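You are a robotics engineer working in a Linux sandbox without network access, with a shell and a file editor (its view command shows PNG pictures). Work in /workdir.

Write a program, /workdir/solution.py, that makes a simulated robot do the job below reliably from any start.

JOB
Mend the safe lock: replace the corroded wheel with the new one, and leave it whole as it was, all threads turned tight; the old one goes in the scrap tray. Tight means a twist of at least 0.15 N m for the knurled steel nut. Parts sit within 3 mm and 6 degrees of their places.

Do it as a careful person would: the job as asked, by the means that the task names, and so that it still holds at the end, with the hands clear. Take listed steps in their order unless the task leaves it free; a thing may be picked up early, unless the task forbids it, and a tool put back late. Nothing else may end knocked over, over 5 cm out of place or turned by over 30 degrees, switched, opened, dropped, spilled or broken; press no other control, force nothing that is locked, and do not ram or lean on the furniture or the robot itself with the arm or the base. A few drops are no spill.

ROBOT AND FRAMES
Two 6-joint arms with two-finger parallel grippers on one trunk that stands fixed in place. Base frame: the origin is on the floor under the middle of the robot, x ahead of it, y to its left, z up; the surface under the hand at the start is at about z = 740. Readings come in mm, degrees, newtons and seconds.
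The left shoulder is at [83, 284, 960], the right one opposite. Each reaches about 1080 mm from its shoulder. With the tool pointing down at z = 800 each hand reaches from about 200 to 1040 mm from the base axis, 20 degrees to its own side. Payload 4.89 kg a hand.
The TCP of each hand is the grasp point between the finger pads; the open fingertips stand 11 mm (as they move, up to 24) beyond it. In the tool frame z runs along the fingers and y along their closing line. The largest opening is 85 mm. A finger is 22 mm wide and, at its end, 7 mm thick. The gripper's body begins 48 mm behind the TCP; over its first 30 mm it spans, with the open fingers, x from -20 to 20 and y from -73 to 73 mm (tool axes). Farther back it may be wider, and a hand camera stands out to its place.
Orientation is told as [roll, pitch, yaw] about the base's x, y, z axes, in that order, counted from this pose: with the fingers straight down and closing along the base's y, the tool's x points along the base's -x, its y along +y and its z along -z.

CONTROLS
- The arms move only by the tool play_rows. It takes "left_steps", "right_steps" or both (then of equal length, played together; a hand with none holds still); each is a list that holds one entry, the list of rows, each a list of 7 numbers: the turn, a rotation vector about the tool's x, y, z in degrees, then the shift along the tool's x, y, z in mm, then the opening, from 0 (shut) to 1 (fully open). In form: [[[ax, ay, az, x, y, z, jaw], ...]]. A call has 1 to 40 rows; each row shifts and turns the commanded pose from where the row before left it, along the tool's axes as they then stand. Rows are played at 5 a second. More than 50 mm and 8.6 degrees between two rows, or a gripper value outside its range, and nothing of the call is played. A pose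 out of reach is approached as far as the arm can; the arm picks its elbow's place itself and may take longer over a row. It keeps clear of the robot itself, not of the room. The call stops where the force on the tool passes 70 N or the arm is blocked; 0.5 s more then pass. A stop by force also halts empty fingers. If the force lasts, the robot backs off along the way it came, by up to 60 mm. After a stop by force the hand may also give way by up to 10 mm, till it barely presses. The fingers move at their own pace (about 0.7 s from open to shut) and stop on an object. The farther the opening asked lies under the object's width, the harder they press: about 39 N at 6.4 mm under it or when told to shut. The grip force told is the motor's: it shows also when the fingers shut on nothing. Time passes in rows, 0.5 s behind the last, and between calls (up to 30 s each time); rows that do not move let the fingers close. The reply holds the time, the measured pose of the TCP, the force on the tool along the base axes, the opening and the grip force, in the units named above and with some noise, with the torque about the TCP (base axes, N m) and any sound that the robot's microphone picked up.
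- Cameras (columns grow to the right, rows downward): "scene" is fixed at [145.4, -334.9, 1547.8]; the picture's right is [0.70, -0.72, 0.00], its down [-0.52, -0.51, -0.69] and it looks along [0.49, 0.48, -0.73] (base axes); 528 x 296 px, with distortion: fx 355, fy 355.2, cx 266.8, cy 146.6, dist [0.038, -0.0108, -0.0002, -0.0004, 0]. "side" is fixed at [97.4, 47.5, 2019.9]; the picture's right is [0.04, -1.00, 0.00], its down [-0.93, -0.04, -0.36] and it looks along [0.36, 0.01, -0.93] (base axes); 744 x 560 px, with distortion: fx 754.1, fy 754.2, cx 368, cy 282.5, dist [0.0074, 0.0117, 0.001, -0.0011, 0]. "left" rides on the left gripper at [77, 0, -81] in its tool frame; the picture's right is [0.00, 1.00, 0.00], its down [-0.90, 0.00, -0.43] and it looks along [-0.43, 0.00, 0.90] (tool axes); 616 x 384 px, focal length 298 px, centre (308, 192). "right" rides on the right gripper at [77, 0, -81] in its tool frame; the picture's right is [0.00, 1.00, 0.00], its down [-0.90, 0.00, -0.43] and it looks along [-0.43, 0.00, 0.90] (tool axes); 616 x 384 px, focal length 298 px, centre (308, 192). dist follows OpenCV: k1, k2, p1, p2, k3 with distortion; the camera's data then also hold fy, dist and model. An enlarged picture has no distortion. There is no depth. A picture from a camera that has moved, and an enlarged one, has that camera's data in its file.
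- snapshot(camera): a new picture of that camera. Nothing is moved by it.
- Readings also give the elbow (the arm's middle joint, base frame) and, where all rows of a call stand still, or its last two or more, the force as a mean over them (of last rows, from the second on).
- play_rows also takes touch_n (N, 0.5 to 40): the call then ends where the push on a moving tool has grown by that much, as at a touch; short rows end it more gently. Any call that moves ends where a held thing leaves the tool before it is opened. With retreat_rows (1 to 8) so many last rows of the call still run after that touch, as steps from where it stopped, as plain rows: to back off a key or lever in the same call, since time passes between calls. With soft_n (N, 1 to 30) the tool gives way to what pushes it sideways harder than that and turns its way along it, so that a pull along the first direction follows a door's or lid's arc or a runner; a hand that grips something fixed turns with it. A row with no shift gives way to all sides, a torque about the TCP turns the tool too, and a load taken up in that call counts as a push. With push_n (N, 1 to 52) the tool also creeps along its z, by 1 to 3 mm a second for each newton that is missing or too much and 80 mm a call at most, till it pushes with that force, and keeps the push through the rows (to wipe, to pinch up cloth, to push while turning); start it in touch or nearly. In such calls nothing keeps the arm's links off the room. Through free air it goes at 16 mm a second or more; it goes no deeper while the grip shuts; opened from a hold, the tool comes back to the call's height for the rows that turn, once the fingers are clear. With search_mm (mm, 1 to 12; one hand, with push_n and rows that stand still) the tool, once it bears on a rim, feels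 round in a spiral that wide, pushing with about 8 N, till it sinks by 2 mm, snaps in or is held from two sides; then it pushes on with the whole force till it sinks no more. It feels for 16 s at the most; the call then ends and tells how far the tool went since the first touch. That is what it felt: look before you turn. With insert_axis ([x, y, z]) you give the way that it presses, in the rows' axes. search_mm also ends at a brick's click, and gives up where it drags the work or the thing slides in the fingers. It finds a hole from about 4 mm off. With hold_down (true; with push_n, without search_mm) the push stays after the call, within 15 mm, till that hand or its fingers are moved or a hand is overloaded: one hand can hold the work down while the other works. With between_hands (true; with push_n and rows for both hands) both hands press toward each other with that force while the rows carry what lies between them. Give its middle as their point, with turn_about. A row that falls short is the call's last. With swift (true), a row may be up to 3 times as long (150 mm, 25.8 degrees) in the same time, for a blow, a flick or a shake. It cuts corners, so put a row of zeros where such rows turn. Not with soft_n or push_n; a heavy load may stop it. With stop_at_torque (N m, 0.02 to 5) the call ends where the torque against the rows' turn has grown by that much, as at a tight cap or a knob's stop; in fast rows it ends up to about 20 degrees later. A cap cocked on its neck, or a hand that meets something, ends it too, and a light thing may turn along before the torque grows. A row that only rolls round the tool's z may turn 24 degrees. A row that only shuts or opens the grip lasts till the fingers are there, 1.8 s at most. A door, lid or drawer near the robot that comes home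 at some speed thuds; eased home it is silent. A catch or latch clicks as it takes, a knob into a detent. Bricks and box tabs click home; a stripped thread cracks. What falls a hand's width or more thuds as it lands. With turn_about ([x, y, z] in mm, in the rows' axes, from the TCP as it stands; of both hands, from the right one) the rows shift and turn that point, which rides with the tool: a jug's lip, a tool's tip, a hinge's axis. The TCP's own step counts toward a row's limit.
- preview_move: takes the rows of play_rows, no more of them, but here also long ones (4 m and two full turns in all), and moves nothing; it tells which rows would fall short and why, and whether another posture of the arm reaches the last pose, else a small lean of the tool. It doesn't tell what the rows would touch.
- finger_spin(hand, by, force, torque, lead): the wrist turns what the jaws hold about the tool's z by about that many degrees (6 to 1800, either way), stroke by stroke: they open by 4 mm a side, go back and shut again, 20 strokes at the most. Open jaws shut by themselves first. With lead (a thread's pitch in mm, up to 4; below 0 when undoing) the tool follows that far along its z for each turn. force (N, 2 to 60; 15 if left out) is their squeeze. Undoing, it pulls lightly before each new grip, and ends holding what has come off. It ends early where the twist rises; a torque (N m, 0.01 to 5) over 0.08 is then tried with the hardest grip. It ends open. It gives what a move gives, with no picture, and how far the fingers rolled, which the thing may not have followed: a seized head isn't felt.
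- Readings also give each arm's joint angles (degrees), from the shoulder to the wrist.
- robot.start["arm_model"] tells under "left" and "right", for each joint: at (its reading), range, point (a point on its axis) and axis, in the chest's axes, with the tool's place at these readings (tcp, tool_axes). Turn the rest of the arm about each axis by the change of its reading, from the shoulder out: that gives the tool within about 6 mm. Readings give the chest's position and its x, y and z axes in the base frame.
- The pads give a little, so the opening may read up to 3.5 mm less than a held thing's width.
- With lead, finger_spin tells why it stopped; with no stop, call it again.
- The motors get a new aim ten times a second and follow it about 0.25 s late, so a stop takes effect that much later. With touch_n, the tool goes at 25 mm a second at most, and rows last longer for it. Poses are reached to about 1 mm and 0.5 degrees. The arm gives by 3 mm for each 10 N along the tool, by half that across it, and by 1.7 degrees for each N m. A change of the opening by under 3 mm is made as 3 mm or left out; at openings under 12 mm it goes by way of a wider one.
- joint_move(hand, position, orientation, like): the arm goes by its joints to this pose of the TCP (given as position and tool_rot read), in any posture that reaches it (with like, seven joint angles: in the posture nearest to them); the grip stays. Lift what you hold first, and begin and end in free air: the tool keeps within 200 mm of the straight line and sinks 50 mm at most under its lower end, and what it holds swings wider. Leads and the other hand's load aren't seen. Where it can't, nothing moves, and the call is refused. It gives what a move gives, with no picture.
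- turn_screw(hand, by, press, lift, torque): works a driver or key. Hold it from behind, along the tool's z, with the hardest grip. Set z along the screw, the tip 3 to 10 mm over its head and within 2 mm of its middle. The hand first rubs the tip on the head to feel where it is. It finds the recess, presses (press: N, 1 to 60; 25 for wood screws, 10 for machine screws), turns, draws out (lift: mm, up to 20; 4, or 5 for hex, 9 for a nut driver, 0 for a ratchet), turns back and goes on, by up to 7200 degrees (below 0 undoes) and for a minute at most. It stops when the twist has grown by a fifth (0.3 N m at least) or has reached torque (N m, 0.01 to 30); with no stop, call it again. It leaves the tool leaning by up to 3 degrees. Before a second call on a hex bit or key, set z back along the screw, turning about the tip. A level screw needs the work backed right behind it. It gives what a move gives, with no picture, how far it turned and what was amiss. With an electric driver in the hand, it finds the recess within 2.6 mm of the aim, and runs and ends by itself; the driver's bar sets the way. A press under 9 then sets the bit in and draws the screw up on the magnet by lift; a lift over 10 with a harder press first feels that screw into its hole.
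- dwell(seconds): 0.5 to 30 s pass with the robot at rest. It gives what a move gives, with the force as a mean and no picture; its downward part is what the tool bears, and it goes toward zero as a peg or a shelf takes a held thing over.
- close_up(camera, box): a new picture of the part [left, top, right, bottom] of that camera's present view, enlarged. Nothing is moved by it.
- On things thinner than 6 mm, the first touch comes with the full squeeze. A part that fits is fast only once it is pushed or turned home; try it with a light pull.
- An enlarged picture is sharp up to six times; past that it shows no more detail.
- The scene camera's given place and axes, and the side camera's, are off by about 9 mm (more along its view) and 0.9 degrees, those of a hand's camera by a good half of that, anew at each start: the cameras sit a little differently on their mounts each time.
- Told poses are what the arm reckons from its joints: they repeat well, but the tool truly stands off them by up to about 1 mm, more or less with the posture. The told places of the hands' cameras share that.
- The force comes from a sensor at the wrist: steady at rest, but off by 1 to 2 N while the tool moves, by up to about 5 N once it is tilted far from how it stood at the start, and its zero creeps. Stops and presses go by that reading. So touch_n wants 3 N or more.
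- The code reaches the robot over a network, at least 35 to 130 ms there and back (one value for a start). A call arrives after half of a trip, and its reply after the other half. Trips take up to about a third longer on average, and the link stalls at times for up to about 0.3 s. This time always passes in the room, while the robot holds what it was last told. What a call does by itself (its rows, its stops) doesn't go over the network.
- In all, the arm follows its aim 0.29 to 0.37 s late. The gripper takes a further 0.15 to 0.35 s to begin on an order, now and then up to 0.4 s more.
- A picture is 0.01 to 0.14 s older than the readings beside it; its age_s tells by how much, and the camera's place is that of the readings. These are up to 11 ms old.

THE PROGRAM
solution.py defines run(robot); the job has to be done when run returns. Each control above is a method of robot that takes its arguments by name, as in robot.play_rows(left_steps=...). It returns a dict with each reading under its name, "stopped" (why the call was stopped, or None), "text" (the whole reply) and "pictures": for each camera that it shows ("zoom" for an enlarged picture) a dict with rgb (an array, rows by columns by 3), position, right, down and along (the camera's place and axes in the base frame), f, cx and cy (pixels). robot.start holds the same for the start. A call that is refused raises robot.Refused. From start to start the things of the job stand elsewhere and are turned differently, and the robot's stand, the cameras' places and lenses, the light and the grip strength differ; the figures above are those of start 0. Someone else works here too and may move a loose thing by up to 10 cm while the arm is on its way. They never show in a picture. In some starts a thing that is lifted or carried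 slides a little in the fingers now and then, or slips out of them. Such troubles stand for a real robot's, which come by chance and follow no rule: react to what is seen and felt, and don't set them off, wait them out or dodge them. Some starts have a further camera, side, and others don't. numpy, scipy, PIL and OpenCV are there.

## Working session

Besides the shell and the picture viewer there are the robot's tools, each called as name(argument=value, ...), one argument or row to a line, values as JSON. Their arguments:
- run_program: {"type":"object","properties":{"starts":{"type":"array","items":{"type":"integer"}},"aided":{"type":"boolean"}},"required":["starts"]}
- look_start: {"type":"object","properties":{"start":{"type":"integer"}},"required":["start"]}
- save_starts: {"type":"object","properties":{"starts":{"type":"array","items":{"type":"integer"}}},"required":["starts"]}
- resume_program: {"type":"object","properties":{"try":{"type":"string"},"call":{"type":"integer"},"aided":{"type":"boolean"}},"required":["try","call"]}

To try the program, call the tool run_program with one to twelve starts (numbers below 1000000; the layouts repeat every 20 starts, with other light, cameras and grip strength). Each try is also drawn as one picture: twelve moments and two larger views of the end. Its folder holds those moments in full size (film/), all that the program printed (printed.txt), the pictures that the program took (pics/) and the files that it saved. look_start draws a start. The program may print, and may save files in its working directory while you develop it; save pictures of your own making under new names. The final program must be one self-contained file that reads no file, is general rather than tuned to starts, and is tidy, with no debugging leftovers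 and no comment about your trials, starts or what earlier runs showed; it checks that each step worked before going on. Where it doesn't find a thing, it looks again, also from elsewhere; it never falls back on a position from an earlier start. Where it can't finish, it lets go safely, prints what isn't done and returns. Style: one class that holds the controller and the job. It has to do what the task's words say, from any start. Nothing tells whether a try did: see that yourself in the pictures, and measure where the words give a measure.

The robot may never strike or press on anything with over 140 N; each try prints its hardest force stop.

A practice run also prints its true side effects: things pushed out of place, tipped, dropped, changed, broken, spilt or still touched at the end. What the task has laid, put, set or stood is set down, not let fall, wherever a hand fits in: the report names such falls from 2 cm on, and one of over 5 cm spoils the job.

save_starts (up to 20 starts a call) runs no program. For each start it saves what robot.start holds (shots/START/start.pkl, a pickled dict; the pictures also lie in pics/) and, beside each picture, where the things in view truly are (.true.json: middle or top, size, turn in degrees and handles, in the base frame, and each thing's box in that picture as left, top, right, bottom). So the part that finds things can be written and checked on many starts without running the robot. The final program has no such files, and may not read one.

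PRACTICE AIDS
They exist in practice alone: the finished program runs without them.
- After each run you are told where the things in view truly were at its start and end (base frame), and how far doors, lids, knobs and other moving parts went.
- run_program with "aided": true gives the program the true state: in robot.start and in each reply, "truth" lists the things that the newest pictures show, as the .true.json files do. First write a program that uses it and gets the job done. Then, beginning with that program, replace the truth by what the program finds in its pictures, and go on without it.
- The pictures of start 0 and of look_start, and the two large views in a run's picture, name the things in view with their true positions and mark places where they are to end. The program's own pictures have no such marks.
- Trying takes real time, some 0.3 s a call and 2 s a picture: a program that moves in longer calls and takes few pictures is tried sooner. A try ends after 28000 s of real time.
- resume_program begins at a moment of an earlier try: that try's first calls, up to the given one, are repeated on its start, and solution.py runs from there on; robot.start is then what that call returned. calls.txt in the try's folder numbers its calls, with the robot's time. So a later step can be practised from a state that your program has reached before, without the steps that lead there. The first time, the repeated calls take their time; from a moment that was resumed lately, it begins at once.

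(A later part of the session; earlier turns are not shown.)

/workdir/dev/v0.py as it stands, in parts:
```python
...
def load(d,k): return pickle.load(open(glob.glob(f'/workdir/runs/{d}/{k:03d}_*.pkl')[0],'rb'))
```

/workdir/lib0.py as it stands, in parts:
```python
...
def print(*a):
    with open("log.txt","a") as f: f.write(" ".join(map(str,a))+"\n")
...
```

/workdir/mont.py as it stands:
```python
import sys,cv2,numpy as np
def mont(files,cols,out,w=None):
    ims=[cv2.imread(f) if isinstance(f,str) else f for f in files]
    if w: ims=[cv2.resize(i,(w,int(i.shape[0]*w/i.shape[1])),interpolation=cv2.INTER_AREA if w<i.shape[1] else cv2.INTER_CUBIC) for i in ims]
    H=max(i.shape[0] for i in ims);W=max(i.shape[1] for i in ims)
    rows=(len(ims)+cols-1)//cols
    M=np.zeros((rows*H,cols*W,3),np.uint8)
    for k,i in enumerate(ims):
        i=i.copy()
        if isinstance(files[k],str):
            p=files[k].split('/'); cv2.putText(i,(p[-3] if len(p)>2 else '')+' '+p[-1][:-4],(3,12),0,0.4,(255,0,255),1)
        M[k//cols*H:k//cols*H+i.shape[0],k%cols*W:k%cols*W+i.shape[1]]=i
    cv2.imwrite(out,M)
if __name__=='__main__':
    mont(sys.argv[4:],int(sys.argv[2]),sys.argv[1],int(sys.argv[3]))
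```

```bash
cd /workdir && cat dev/x_cover.py && cat dev/e_dev.py && cat cv.py && ls runs | tail -12 && du -sh runs/* | sort -h | tail -5
```

```text
_play=Dev.play
def _fplay(s,poses,opening=None,**o):
    if s.load is s.cover and getattr(s,'armed',0) and not o and len(poses)>7:
        d=np.array([np.linalg.norm((p-s.lock.pose)[:2,3]) for p in poses]); want=s.rng.uniform(30,85)
        if d.min()<want<d.max():
            k=int(np.abs(d-want).argmin()); s.armed=0
            _play(s,poses[:k+1]); log('!!! INJECT',s.load.name,ps(np.linalg.inv(s.lock.pose)@s.pose_of(s.load)),'call',s.calls)
            _play(s,poses[k+1:k+2] or poses[-1:],s.reading('gripper_width').item()+12)
            return _play(s,[s.hand.aim]*2,0)
    return _play(s,poses,opening,**o)
Dev.play=_fplay
def _mend(s):
    s.rng=np.random.default_rng(int(s.reading('position').sum()))
    s.persist(s.survey)
    for n in s.nuts: s.persist(s.take_out,n)
    for k in range(3):
        s.armed=1; s.persist(s.take_out,s.cover)
        if k==0: s.persist(s.find_bolt_side)
        s.armed=1; s.persist(s.put_in,s.cover)
Dev.mend=_mend


# ======================= development only =======================
import pickle, time, traceback, functools, os
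def log(*a):
    with open("log.txt","a") as f: f.write(" ".join(map(str,a))+"\n")
def ps(P):
    if P is None: return 'None'
    r,p,y=Rotation.from_matrix(P[:3,:3]).as_euler('xyz',degrees=True)
    return '[%.1f %.1f %.1f|r%.1f p%.1f y%.1f]'%(*P[:3,3],r,p,y)
def brief(a):
    if hasattr(a,'purpose'): return '%s %s w%.0f'%(a.purpose,ps(a.pose),a.width)
    if isinstance(a,SimpleNamespace): return getattr(a,'name',getattr(a,'side','ns'))
    if isinstance(a,np.ndarray): return ps(a) if a.shape==(4,4) else str(np.round(a,1)) if a.size<7 else 'arr'
    return '%.1f'%a if isinstance(a,float) else str(a)
_recognise=recognise
def recognise(view,thing,guesses,radius,*a,**k):
    t=time.process_time(); s,P=_recognise(view,thing,guesses,radius,*a,**k)
    log('      rec #%d'%view.n,thing.name,'%.2f'%s,ps(P),'n=%d %.1fs'%(len(guesses),time.process_time()-t))
    im=np.ascontiguousarray(view.rgb[:,:,::-1].astype(np.uint8))
    if P is not None:
        p,_,_,c=edge_offsets(view,placed(thing.shape,P),.35)
        for q,w in zip(project(view,p),c): cv2.circle(im,(int(q[0]*16),int(q[1]*16)),16,(0,255,0) if w>.4 else (255,0,255),-1,cv2.LINE_AA,4)
    cv2.putText(im,'%d %s %.2f'%(view.n,thing.name,s),(4,22),0,.7,(0,255,255),2); view.best=max(s,getattr(view,'best',0))
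    if s>=view.best: cv2.imwrite('r%03d.jpg'%view.n,im)
    return s,P
class Dev(LockMender):
    n=0; calls=0; depth=0
    def call(s,control,**k):
        r=super().call(control,**k); s.calls+=1
        if control not in('snapshot','close_up'):
            l=s.readings;h=s.hand.side
            log('        c%d'%s.calls,*[f'{a}={len(b[0]) if "steps" in a else b}'.replace('_steps','') for a,b in k.items() if a!='hand'],'t%.0f'%l['time_s'],ps(s.tool()),'F',*l[h+'_contact_force'],'Tz',l[h+'_ft_torque'][2],'w',l[h+'_gripper_width'],l[h+'_grip_force'],
                *[x.replace('the force on the tool changed by as much','TOUCH')[:75] for x in r['text'].split('chest axes')[1].split('\n')[1:]])
        return r
    def look(s,points=None):
        v=super().look(points); s.n+=1; v.n=s.n
        pickle.dump(dict(rgb=v.rgb.astype(np.uint8),told=v.told,pose=v.pose,focal=v.focal,centre=v.centre,screens=v.screens,tool=s.tool(),hand=s.hand.side,table=s.hand.table,truth=s.readings.get('truth')),open('v%03d.pkl'%s.n,'wb'))
        return v
    def save(s):
        d={k:v for k,v in s.__dict__.items() if k not in('robot','readings')}
        pickle.dump(d,open('state%d.pkl'%s.calls,'wb')); log('STATE',s.calls)
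    def calibrate(s):
        r=super().calibrate(); log('CAL',s.hand.side,np.round(step_between(np.eye(4),s.hand.mount),2),'table %.2f'%s.hand.table,ps(s.lock.pose)); return r
    def follow_load(s):
        r=super().follow_load(); log('      held',ps(s.held)); return r
    def truth(s,t,P):
        T=[x for x in s.readings.get('truth') or [] if t.name.split()[-1] in x['name'].split()[-1:] and 'centre' in x]
        if not T or P is None: return ''
        c=apply(P,t.middle)+[0,0,740]; x=min(T,key=lambda x:np.linalg.norm(x['centre']-c))
        return 'err %s true tilt %s yaw %s'%(np.round(c-x['centre'],1),x['tilt'],x['yaw']+90)
    def inspect(s,t,*a):
        r=super().inspect(t,*a); log('     inspect',t.name,ps(r),s.truth(t,r if r is not None else s.pose_of(t))); return r
    def cross_checked(s,t,*a):
        r=super().cross_checked(t,*a); log('     cross',t.name,*map(ps,r),s.truth(t,r[0] if r else a[0][0])); return r
_fm=fit_mount
def fit_mount(*a):
    r=_fm(*a); log('      mount',np.round(step_between(np.eye(4),r[0]),2),ps(r[1])); return r
def traced(name):
    f=getattr(Dev,name)
    def g(s,*a,**k):
        log(' '*s.depth+name.upper(),*map(brief,a)); s.depth+=1
        try:
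            r=f(s,*a,**k)
            if r is not None: log(' '*s.depth+name,'->',brief(r))
            return r
        except Setback as e:
            if not hasattr(e,'told'): e.told=1; log('!!! SETBACK',name,e)
            raise
        finally: s.depth-=1
    setattr(Dev,name,g)
for _n in 'choose_hold search locate sits_right approach pick set_down set_aside feed is_fast unscrew start_thread tighten wring take_out pick_upright scrap put_in recover is_corroded'.split():
    if hasattr(Dev,_n): traced(_n)
def run(robot):
    t=time.time()
    try: Dev(robot).run()
    except Exception: log(traceback.format_exc()); print(traceback.format_exc()[-600:])
    log('END real %.0f cpu %.0f'%(time.time()-t,time.process_time()))
import sys,re
# compact story of a log
out=[]
for l in open(sys.argv[1]):
    l=l.strip()
    if 'INJECT' in l: out.append('\nINJ'+re.search(r' \D+ \[\S+ \S+',l[10:]).group(0))
    elif m:=re.match(r'inspect '+sys.argv[2]+r' (None)?.*?(true tilt (\d+).*)?$',l): out.append(('?' if m.group(1) else 'i')+(m.group(3) or ''))
    elif m:=re.match(r'choose_hold -> (\w+) .* p(\S+) .* w(\d+)',l): out.append('%s%s/%.0f'%(m.group(1),m.group(3),float(m.group(2))))
    elif 'SETBACK' in l: out.append('!'+l.split()[2])
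    elif m:=re.match(r'set_down -> (\w)',l): out.append('down'+m.group(1))
print(' '.join(out))
021_start3
021_start4
021_start6
022_start0
022_start4
022_start6
023_start30
023_start31
024_start0
024_start2
024_start3
024_start6
17M	runs/022_start4
256M	runs/024_start3
270M	runs/024_start6
279M	runs/024_start0
385M	runs/024_start2
```

```bash
cd /workdir && cat dev/t16.py dev/t8.py dev/ed.py rv.py
```

```text
from t8 import *
import collections
def P_(m): x,y,z,r,p,yw=map(float,m); return frame([x,y,z],yw,p,r)
R=r'\[(\S+) (\S+) (\S+)\|r(\S+) p(\S+) y(\S+)\]'
T={'cover':new_cover(),'nut':new_nut(STUDS[0]),'drop arm':new_arm(),'drive cam':new_wheel('drive cam',3,'steel',CAM_NOTCH),'new wheel':new_wheel('new wheel',2),'corroded wheel':new_wheel('corroded wheel',2,'rust'),'scrap tray':new_tray()}
def ps(P):
    if P is None: return 'None'
    r,p,y=Rotation.from_matrix(P[:3,:3]).as_euler('xyz',degrees=True); return '[%.0f %.0f %.1f|r%.0f p%.0f y%.0f]'%(*P[:3,3],r,p,y)
def mender():
    return LockMender(SimpleNamespace(start=pickle.load(open('/workdir/shots/0/start.pkl','rb'))))
import sys,re,glob,pickle; sys.path.insert(0,'/workdir/dev'); sys.path.insert(0,'/workdir')
from final import *
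from mont import mont
def lv(d,n):
    v=SimpleNamespace(**pickle.load(open(f'{d}/v{n:03d}.pkl','rb'))); v.rgb=v.rgb.astype(np.float32); v.slopes={}; return v
def recs(pat,name,n=None):
    for f in sorted(glob.glob(f'/workdir/runs/{pat}*/log.txt')):
        for l in open(f):
            m=re.match(r' *rec #(\d+) (\D+) (\d\.\d\d) \[(\S+) (\S+) (\S+)\|r(\S+) p(\S+) y(\S+)\] n=(\d+)',l)
            if m and m.group(2)==name and (n is None or int(m.group(10))==n):
                x,y,z,r,p,yw=map(float,m.groups()[3:9]); yield f[:-8],int(m.group(1)),float(m.group(3)),frame([x,y,z],yw,p,r)
if __name__=='__main__':
    ims=[]; sh=nut_shape(); seen=set()
    for d,n,s,P in recs('011','nut',9):
        z0=0 if P[2,3]<20 else 62
        if s<.6 or (d,z0) in seen: continue
        seen.add((d,z0))
        v=lv(d,n); eye=v.pose[:3,3]; c=apply(P,[0,0,10]); c=eye+(c-eye)*(eye[2]-z0-10)/(eye[2]-c[2])
        Q=fit([v],sh,frame(c-10*UP),(3,3,.01,.01,.01,.01))
        px=project(v,c); k=3; M=np.array([[k,0,210-k*px[0]],[0,k,210-k*px[1]]])
        im=cv2.warpAffine(v.rgb[:,:,::-1].astype(np.uint8),M,(420,420),flags=cv2.INTER_CUBIC) if 0 else None
        k=1.6; M=np.array([[k,0,200-k*px[0]],[0,k,200-k*px[1]]]); im=cv2.warpAffine(v.rgb[:,:,::-1].astype(np.uint8),M,(400,400),flags=cv2.INTER_CUBIC)
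        p,a,o,cl=edge_offsets(v,placed(sh,Q),.35)
        for q in project(v,p)[::2]: q=M@[*q,1]; cv2.circle(im,(int(q[0]*16),int(q[1]*16)),16,(255,0,255),-1,cv2.LINE_AA,4)
        ims.append(im)
        loc=apply(np.linalg.inv(Q),p); r=np.round(np.hypot(loc[:,0],loc[:,1])*2)/2; out=np.sign((a[:,:2]*loc[:,:2]).sum(1))
        key=[(rr,round(z) if z in (0,4,13) or abs(z-round(z))<1e-2 else -1) for rr,z in zip(r,loc[:,2])]
        print(d[-6:],n,z0,'z err %.1f'%(P[2,3]-z0),' '.join('%s:%.2f(%.1f)'%('r%.1fz%d'%kk,np.average((o*out)[[x==kk for x in key]],weights=cl[[x==kk for x in key]]+1e-6),cl[[x==kk for x in key]].mean()) for kk in sorted(set(key))))
    mont(ims[:12],4,'/workdir/pics/m.png',400)
def sub(f,*pairs):
    s=open('/workdir/dev/'+f).read()
    for a,b in zip(pairs[::2],pairs[1::2]):
        assert s.count(a)==1,(s.count(a),a)
        s=s.replace(a,b)
    open('/workdir/dev/'+f,'w').write(s)
def fn(f,name,new):
    import re
    s=open('/workdir/dev/'+f).read()
    m=re.search(r'^( *)def '+name+r'\(',s,re.M); ind=m.group(1)
    e=re.compile(r'^ {0,%d}(def |class |# -|[A-Z_]+ =)'%len(ind),re.M).search(s,m.end())
    end=e.start() if e else len(s)
    old=s[m.start():end]; tail=old[len(old.rstrip('\n')):]
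    s=s[:m.start()]+(new.strip('\n')+tail if new.strip() else '')+s[end:]
    open('/workdir/dev/'+f,'w').write(s)
import sys,glob,pickle,os,cv2,numpy as np
from mont import mont
ims=[]
for a in sys.argv[1:]:
    d,ns=a.split(':')
    for n in ns.split(','):
        f=f'runs/{d}/r{int(n):03d}.jpg'
        if os.path.exists(f): im=cv2.imread(f)
        else:
            im=np.ascontiguousarray(pickle.load(open(f'runs/{d}/v{int(n):03d}.pkl','rb'))['rgb'][:,:,::-1]); cv2.putText(im,n,(4,22),0,.7,(0,255,255),2)
        ims.append(im)
mont(ims,min(3,len(ims)),'pics/m.png',520 if len(ims)>4 else 616)
```

```bash
cd /workdir && for s in 0 2 3 6; do echo "== $s"; python cv.py runs/024_start$s/log.txt cover | cut -c1-700; done; python - <<'E'
import pickle,glob
for s in (0,2,3,6):
    fs=sorted(glob.glob(f'/workdir/runs/024_start{s}/v*.pkl'))
    last=None
    for f in fs:
        t=pickle.load(open(f,'rb'))['truth'] or []
        c=[x for x in t if 'cover' in x['name']]
        if c:
            key=(tuple(round(v/4) for v in c[0]['centre']),round(c[0]['tilt']/4))
            if key!=last and c[0]['tilt']>10: print(s,f[-8:],c[0]['centre'],c[0]['tilt'],c[0]['yaw'])
            last=key
print(c)
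E
```

```text
== 0
fit22/0 downT fit22/-0 downT fit24/-0 
INJ cover [-76.9 -31.0 !set_down ?0 i0 fit24/-0 downT i0 fit24/-0 
INJ cover [-25.6 -9.5 !feed ?5 i5 fit24/-4 i0 fit24/-0 
INJ cover [-25.7 -10.0 !set_down ?152 i152 turn24/-33 !approach i152 turn24/-33 !approach i152 turn24/0 !approach i152 free5/0 !pick ?180 i180 free76/0 downT i180 turn24/-33 i180 turn24/-33 i180 turn24/-33 i180 turn24/-33 i180 turn24/-33 !approach i180 turn24/-33 i180 turn24/0 i180 turn24/0 i180 turn24/-33 i180 turn24/-33 !approach i180 turn24/0 i180 turn24/-33 i180 turn24/0 i180 turn24/-33 ?147 !search ?90 i90 free73/0 downF !set_down ?90 !locate !locate !locate !locate
== 2
fit22/0 downT fit22/0 downT fit24/0 
INJ cover [-85.7 -17.5 !set_down ?0 i0 fit24/0 downT i0 fit24/0 
INJ cover [-57.8 -11.8 !feed ?48 i48 turn24/-33 downT i0 fit24/0 i0 fit24/0 
INJ cover [-29.1 -5.6 !set_down ?51 ?51 free3/0 ?51 !search ?51 !search ?51 !search ?51 !search ?51 !search ?51 !search ?51 !search
== 3
fit22/0 downT fit22/-0 downT fit24/-0 
INJ cover [-85.5 -17.3 !set_down ?152 ?152 turn24/-33 i180 turn24/-33 i180 turn24/-33 i180 turn24/-33 i180 turn24/-33 !approach ?152 i152 free11/0 i152 free3/0 !pick ?180 i180 turn24/0 i180 free76/0 downT i180 turn24/-33 i180 turn24/-33 i180 turn24/-33 i180 turn24/-33 i152 free8/0 !pick ?180 i180 turn24/-33 i180 turn24/0 ?152 i152 free7/0 !pick ?180 i180 free76/0 downT i180 turn24/-33 i180 turn24/-33 i180 turn24/-33 i180 turn24/-33 i180 turn24/-33 !approach i180 turn24/-33 i180 turn24/0 i180 turn24/0 i180 turn24/-33 ?161 i161 free10/0 !pick ?180 i180 free76/0 downT i180 turn24/-33 i180 turn24/-33 i180 turn24/-33 i180 turn24/-33 ?152 i152 free8/0 !pick ?180 i180 turn24/-33 i180 turn24/0 i180 
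== 6
fit22/0 downT fit22/-0 downT fit24/-0 
INJ cover [-62.8 -51.6 !set_down ?0 i0 fit24/-0 downT i0 fit24/-0 
INJ cover [-43.4 -39.9 !feed ?57 i57 free3/0 i57 free3/0 i57 free3/0 i57 free7/0 i57 free3/0 !approach i57 free3/0 i57 free3/0 i57 free8/0 i57 free10/0 i57 free11/0 !approach i57 free3/0 i57 free7/0 i58 free16/0 i58 free22/0 i58 free22/0 !approach i58 free33/0 i58 free46/0 i58 turn24/0 !approach i56 free3/0 i57 free1/0 !approach ?55 i55 free34/0 i55 free17/0 i55 free33/0 i55 free53/0 i55 turn24/-33 downT i0 fit24/-0 i0 fit24/-0 
INJ cover [-67.4 -61.0 !set_down ?0 i0 fit24/-0 downT i0 fit24/-0 
INJ cover [-45.0 -40.3 !feed ?180 ?180 turn24/-33 i180 turn24/-33 ?158 i158 free6/0 !pick i180 turn24/-33 i180 turn24/-33 i180 turn24/0 i180 turn24/0 i180 turn24/0 !approach i180 turn24/-33 i180 free76/0 downT i180 turn24/-33 ?180 i180 turn24/-33 i180 turn24/-33 ?180 i180 turn24/-33 i180 turn24/-33 !approach i180 turn24/-33 i180 turn24/0 i180 turn24/0 ?152 i152 free10/0 !pick ?180 i180 turn24/-33 i180 turn24/0 i180 turn24/-33 ?159 i159 free28/0 downF downF downF !set_aside downF downF downF !set_aside downF downF downF !set_aside downF downF downF !set_aside
0 v063.pkl [498.0, 1.0, 774.0] 152 -87.0
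0 v090.pkl [499.0, 1.0, 774.0] 152 -87.0
0 v103.pkl [516.0, 1.0, 772.0] 180 -80.0
0 v113.pkl [517.0, 1.0, 784.0] 180 -80.0
0 v114.pkl [429.0, -63.0, 772.0] 180 -7.0
0 v116.pkl [428.0, -64.0, 773.0] 177 -7.0
0 v117.pkl [446.0, -66.0, 772.0] 180 -3.0
0 v119.pkl [445.0, -66.0, 773.0] 179 -3.0
0 v120.pkl [450.0, -57.0, 773.0] 178 -8.0
0 v121.pkl [449.0, -56.0, 772.0] 180 -8.0
0 v122.pkl [447.0, -62.0, 774.0] 169 -8.0
0 v123.pkl [449.0, -57.0, 772.0] 180 -9.0
0 v125.pkl [448.0, -50.0, 774.0] 169 -9.0
0 v126.pkl [456.0, -60.0, 772.0] 180 -10.0
0 v128.pkl [456.0, -60.0, 773.0] 177 -9.0
0 v129.pkl [455.0, -58.0, 772.0] 180 -6.0
0 v133.pkl [455.0, -56.0, 774.0] 171 -6.0
0 v134.pkl [453.0, -61.0, 772.0] 180 -6.0
0 v142.pkl [451.0, -55.0, 774.0] 169 -6.0
0 v143.pkl [459.0, -67.0, 772.0] 180 -6.0
0 v145.pkl [460.0, -65.0, 774.0] 170 -7.0
0 v146.pkl [458.0, -70.0, 772.0] 180 -4.0
0 v151.pkl [467.0, -74.0, 772.0] 180 5.0
0 v153.pkl [465.0, -68.0, 774.0] 169 5.0
0 v154.pkl [467.0, -74.0, 772.0] 180 6.0
0 v159.pkl [466.0, -73.0, 773.0] 178 6.0
0 v160.pkl [480.0, -22.0, 845.0] 147 5.0
0 v161.pkl [479.0, -122.0, 845.0] 147 6.0
0 v162.pkl [567.0, 420.0, 1026.0] 147 5.0
0 v179.pkl [566.0, 420.0, 1026.0] 146 5.0
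0 v180.pkl [566.0, 419.0, 1026.0] 147 5.0
0 v183.pkl [566.0, 419.0, 1026.0] 146 5.0
0 v184.pkl [566.0, 419.0, 1026.0] 147 5.0
0 v190.pkl [566.0, 419.0, 1026.0] 146 5.0
0 v192.pkl [566.0, 419.0, 1026.0] 147 5.0
0 v195.pkl [566.0, 419.0, 1026.0] 146 5.0
0 v196.pkl [566.0, 419.0, 1026.0] 147 5.0
0 v197.pkl [566.0, 419.0, 1026.0] 146 5.0
0 v199.pkl [566.0, 419.0, 1026.0] 147 5.0
0 v200.pkl [566.0, 419.0, 1026.0] 146 5.0
0 v201.pkl [567.0, 419.0, 1026.0] 147 5.0
0 v214.pkl [566.0, 419.0, 1026.0] 146 5.0
0 v215.pkl [566.0, 419.0, 1025.0] 147 5.0
0 v216.pkl [566.0, 419.0, 1026.0] 146 5.0
0 v217.pkl [566.0, 419.0, 1025.0] 147 5.0
0 v221.pkl [566.0, 419.0, 1026.0] 146 5.0
0 v222.pkl [566.0, 419.0, 1026.0] 147 5.0
0 v223.pkl [566.0, 419.0, 1026.0] 146 5.0
0 v224.pkl [397.0, 178.0, 1007.0] 137 6.0
0 v236.pkl [283.0, -33.0, 817.0] 81 105.0
0 v237.pkl [247.0, -231.0, 778.0] 90 -107.0
0 v308.pkl [256.0, -236.0, 790.0] 90 -140.0
0 v309.pkl [251.0, -198.0, 778.0] 90 -80.0
2 v042.pkl [623.0, 49.0, 790.0] 48 -71.0
2 v091.pkl [623.0, 49.0, 801.0] 48 -71.0
2 v104.pkl [625.0, 45.0, 790.0] 51 -76.0
3 v026.pkl [501.0, -47.0, 774.0] 152 -93.0
3 v051.pkl [485.0, -45.0, 772.0] 180 -92.0
3 v054.pkl [485.0, -44.0, 774.0] 167 -91.0
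3 v055.pkl [492.0, -44.0, 772.0] 180 -91.0
3 v057.pkl [486.0, -43.0, 774.0] 169 -87.0
3 v058.pkl [492.0, -42.0, 772.0] 180 -87.0
3 v060.pkl [486.0, -39.0, 774.0] 168 -87.0
3 v061.pkl [492.0, -42.0, 772.0] 180 -87.0
3 v063.pkl [493.0, -43.0, 774.0] 169 -85.0
3 v064.pkl [490.0, -46.0, 774.0] 152 -84.0
3 v087.pkl [491.0, -46.0, 774.0] 152 -83.0
3 v090.pkl [508.0, -42.0, 772.0] 180 -79.0
3 v103.pkl [508.0, -42.0, 784.0] 180 -79.0
3 v104.pkl [504.0, -78.0, 772.0] 180 46.0
3 v107.pkl [499.0, -76.0, 774.0] 169 46.0
3 v108.pkl [504.0, -78.0, 772.0] 180 46.0
3 v110.pkl [498.0, -75.0, 774.0] 168 46.0
3 v111.pkl [508.0, -76.0, 772.0] 180 47.0
3 v113.pkl [507.0, -76.0, 773.0] 178 47.0
3 v114.pkl [508.0, -76.0, 772.0] 180 47.0
3 v116.pkl [509.0, -78.0, 773.0] 171 46.0
3 v117.pkl [513.0, -84.0, 774.0] 152 44.0
3 v120.pkl [502.0, -78.0, 772.0] 180 60.0
3 v129.pkl [505.0, -79.0, 774.0] 170 60.0
3 v130.pkl [500.0, -77.0, 772.0] 180 60.0
3 v133.pkl [524.0, -75.0, 774.0] 152 68.0
3 v157.pkl [538.0, -77.0, 772.0] 180 80.0
3 v167.pkl [538.0, -77.0, 785.0] 180 80.0
3 v168.pkl [505.0, -78.0, 772.0] 180 126.0
3 v170.pkl [501.0, -83.0, 774.0] 168 126.0
3 v171.pkl [506.0, -78.0, 772.0] 180 125.0
3 v173.pkl [502.0, -83.0, 774.0] 169 125.0
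3 v174.pkl [521.0, -78.0, 773.0] 176 125.0
3 v175.pkl [523.0, -80.0, 772.0] 180 125.0
3 v176.pkl [521.0, -82.0, 774.0] 170 125.0
3 v177.pkl [526.0, -79.0, 772.0] 180 126.0
3 v179.pkl [524.0, -79.0, 773.0] 177 126.0
3 v180.pkl [509.0, -65.0, 772.0] 180 125.0
3 v182.pkl [513.0, -63.0, 774.0] 169 125.0
3 v183.pkl [507.0, -65.0, 772.0] 180 124.0
3 v187.pkl [509.0, -65.0, 773.0] 175 124.0
3 v188.pkl [507.0, -64.0, 772.0] 180 125.0
3 v196.pkl [504.0, -68.0, 774.0] 168 125.0
3 v197.pkl [535.0, -61.0, 774.0] 161 119.0
3 v213.pkl [539.0, -49.0, 772.0] 180 140.0
3 v223.pkl [538.0, -50.0, 784.0] 180 140.0
3 v224.pkl [505.0, -79.0, 772.0] 180 46.0
3 v226.pkl [498.0, -76.0, 774.0] 167 46.0
3 v227.pkl [506.0, -78.0, 773.0] 178 44.0
3 v228.pkl [505.0, -79.0, 772.0] 180 44.0
3 v229.pkl [499.0, -76.0, 774.0] 168 44.0
3 v230.pkl [511.0, -79.0, 772.0] 180 42.0
3 v232.pkl [511.0, -79.0, 773.0] 178 42.0
3 v233.pkl [512.0, -78.0, 772.0] 180 42.0
3 v235.pkl [510.0, -78.0, 774.0] 171 41.0
3 v236.pkl [511.0, -86.0, 774.0] 152 35.0
3 v264.pkl [509.0, -69.0, 772.0] 180 21.0
3 v273.pkl [510.0, -74.0, 774.0] 169 21.0
3 v274.pkl [509.0, -68.0, 772.0] 180 22.0
3 v277.pkl [507.0, -50.0, 772.0] 180 13.0
3 v282.pkl [505.0, -49.0, 773.0] 176 12.0
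3 v283.pkl [497.0, -52.0, 772.0] 179 20.0
3 v286.pkl [497.0, -53.0, 784.0] 180 20.0
3 v287.pkl [504.0, -78.0, 772.0] 180 154.0
3 v289.pkl [501.0, -82.0, 773.0] 172 154.0
3 v290.pkl [502.0, -82.0, 772.0] 180 157.0
3 v292.pkl [501.0, -87.0, 773.0] 173 156.0
3 v293.pkl [499.0, -62.0, 773.0] 175 125.0
3 v294.pkl [503.0, -61.0, 773.0] 176 127.0
3 v295.pkl [501.0, -62.0, 772.0] 180 127.0
3 v300.pkl [499.0, -62.0, 774.0] 169 127.0
3 v301.pkl [505.0, -60.0, 772.0] 180 127.0
3 v303.pkl [504.0, -60.0, 773.0] 177 128.0
3 v304.pkl [494.0, -40.0, 772.0] 180 122.0
3 v306.pkl [498.0, -38.0, 774.0] 167 122.0
3 v307.pkl [491.0, -40.0, 772.0] 180 122.0
3 v311.pkl [494.0, -36.0, 774.0] 170 123.0
3 v312.pkl [493.0, -40.0, 772.0] 180 121.0
3 v320.pkl [490.0, -41.0, 773.0] 175 122.0
3 v321.pkl [487.0, -45.0, 772.0] 180 132.0
3 v323.pkl [492.0, -42.0, 774.0] 169 137.0
3 v324.pkl [490.0, -48.0, 772.0] 180 142.0
3 v331.pkl [490.0, -47.0, 773.0] 178 142.0
3 v332.pkl [505.0, -58.0, 772.0] 180 138.0
3 v334.pkl [510.0, -55.0, 774.0] 169 138.0
3 v335.pkl [504.0, -58.0, 772.0] 180 139.0
3 v340.pkl [503.0, -59.0, 774.0] 170 139.0
6 v042.pkl [674.0, 1.0, 790.0] 57 -83.0
6 v126.pkl [675.0, 0.0, 790.0] 56 -83.0
6 v131.pkl [674.0, 0.0, 790.0] 57 -84.0
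6 v133.pkl [675.0, -2.0, 790.0] 55 -82.0
6 v167.pkl [675.0, -3.0, 790.0] 55 -83.0
6 v170.pkl [675.0, -2.0, 802.0] 55 -83.0
6 v198.pkl [582.0, -3.0, 772.0] 180 -86.0
6 v207.pkl [581.0, -4.0, 773.0] 177 -86.0
6 v208.pkl [582.0, -4.0, 772.0] 180 -86.0
6 v210.pkl [581.0, -3.0, 774.0] 170 -85.0
6 v211.pkl [586.0, -2.0, 774.0] 158 -88.0
6 v240.pkl [575.0, -3.0, 772.0] 180 -80.0
6 v244.pkl [571.0, -1.0, 773.0] 172 -80.0
6 v245.pkl [575.0, -3.0, 772.0] 180 -79.0
6 v247.pkl [582.0, -3.0, 773.0] 174 -79.0
6 v248.pkl [579.0, -3.0, 772.0] 180 -79.0
6 v261.pkl [574.0, -2.0, 774.0] 171 -79.0
6 v262.pkl [575.0, -4.0, 772.0] 180 -79.0
6 v265.pkl [575.0, -4.0, 783.0] 180 -80.0
6 v266.pkl [600.0, -100.0, 772.0] 180 -6.0
6 v268.pkl [599.0, -101.0, 773.0] 178 -6.0
6 v269.pkl [571.0, -111.0, 773.0] 178 -12.0
6 v270.pkl [570.0, -109.0, 772.0] 180 -12.0
6 v276.pkl [570.0, -111.0, 773.0] 175 -12.0
6 v277.pkl [572.0, -110.0, 772.0] 180 -11.0
6 v279.pkl [570.0, -115.0, 774.0] 169 -11.0
6 v280.pkl [578.0, -102.0, 773.0] 177 -9.0
6 v281.pkl [580.0, -101.0, 772.0] 180 -9.0
6 v291.pkl [578.0, -96.0, 774.0] 170 -9.0
6 v292.pkl [580.0, -101.0, 772.0] 180 -8.0
6 v294.pkl [581.0, -100.0, 773.0] 177 -8.0
6 v295.pkl [579.0, -100.0, 772.0] 180 -5.0
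6 v299.pkl [579.0, -106.0, 774.0] 169 0.0
6 v300.pkl [577.0, -101.0, 772.0] 180 1.0
6 v306.pkl [577.0, -113.0, 774.0] 152 0.0
6 v336.pkl [588.0, -129.0, 772.0] 180 19.0
6 v345.pkl [589.0, -134.0, 774.0] 171 17.0
6 v346.pkl [591.0, -129.0, 772.0] 180 18.0
6 v351.pkl [589.0, -125.0, 774.0] 168 18.0
6 v352.pkl [594.0, -130.0, 774.0] 159 19.0
6 v360.pkl [576.0, -134.0, 796.0] 178 30.0
[{'name': 'safe lock cover', 'centre': [576.0, -134.0, 796.0], 'size': [106.0, 76.0, 64.0], 'yaw': 30.0, 'tilt': 178, 'foot_top_z': [762.0, 830.0]}]
```

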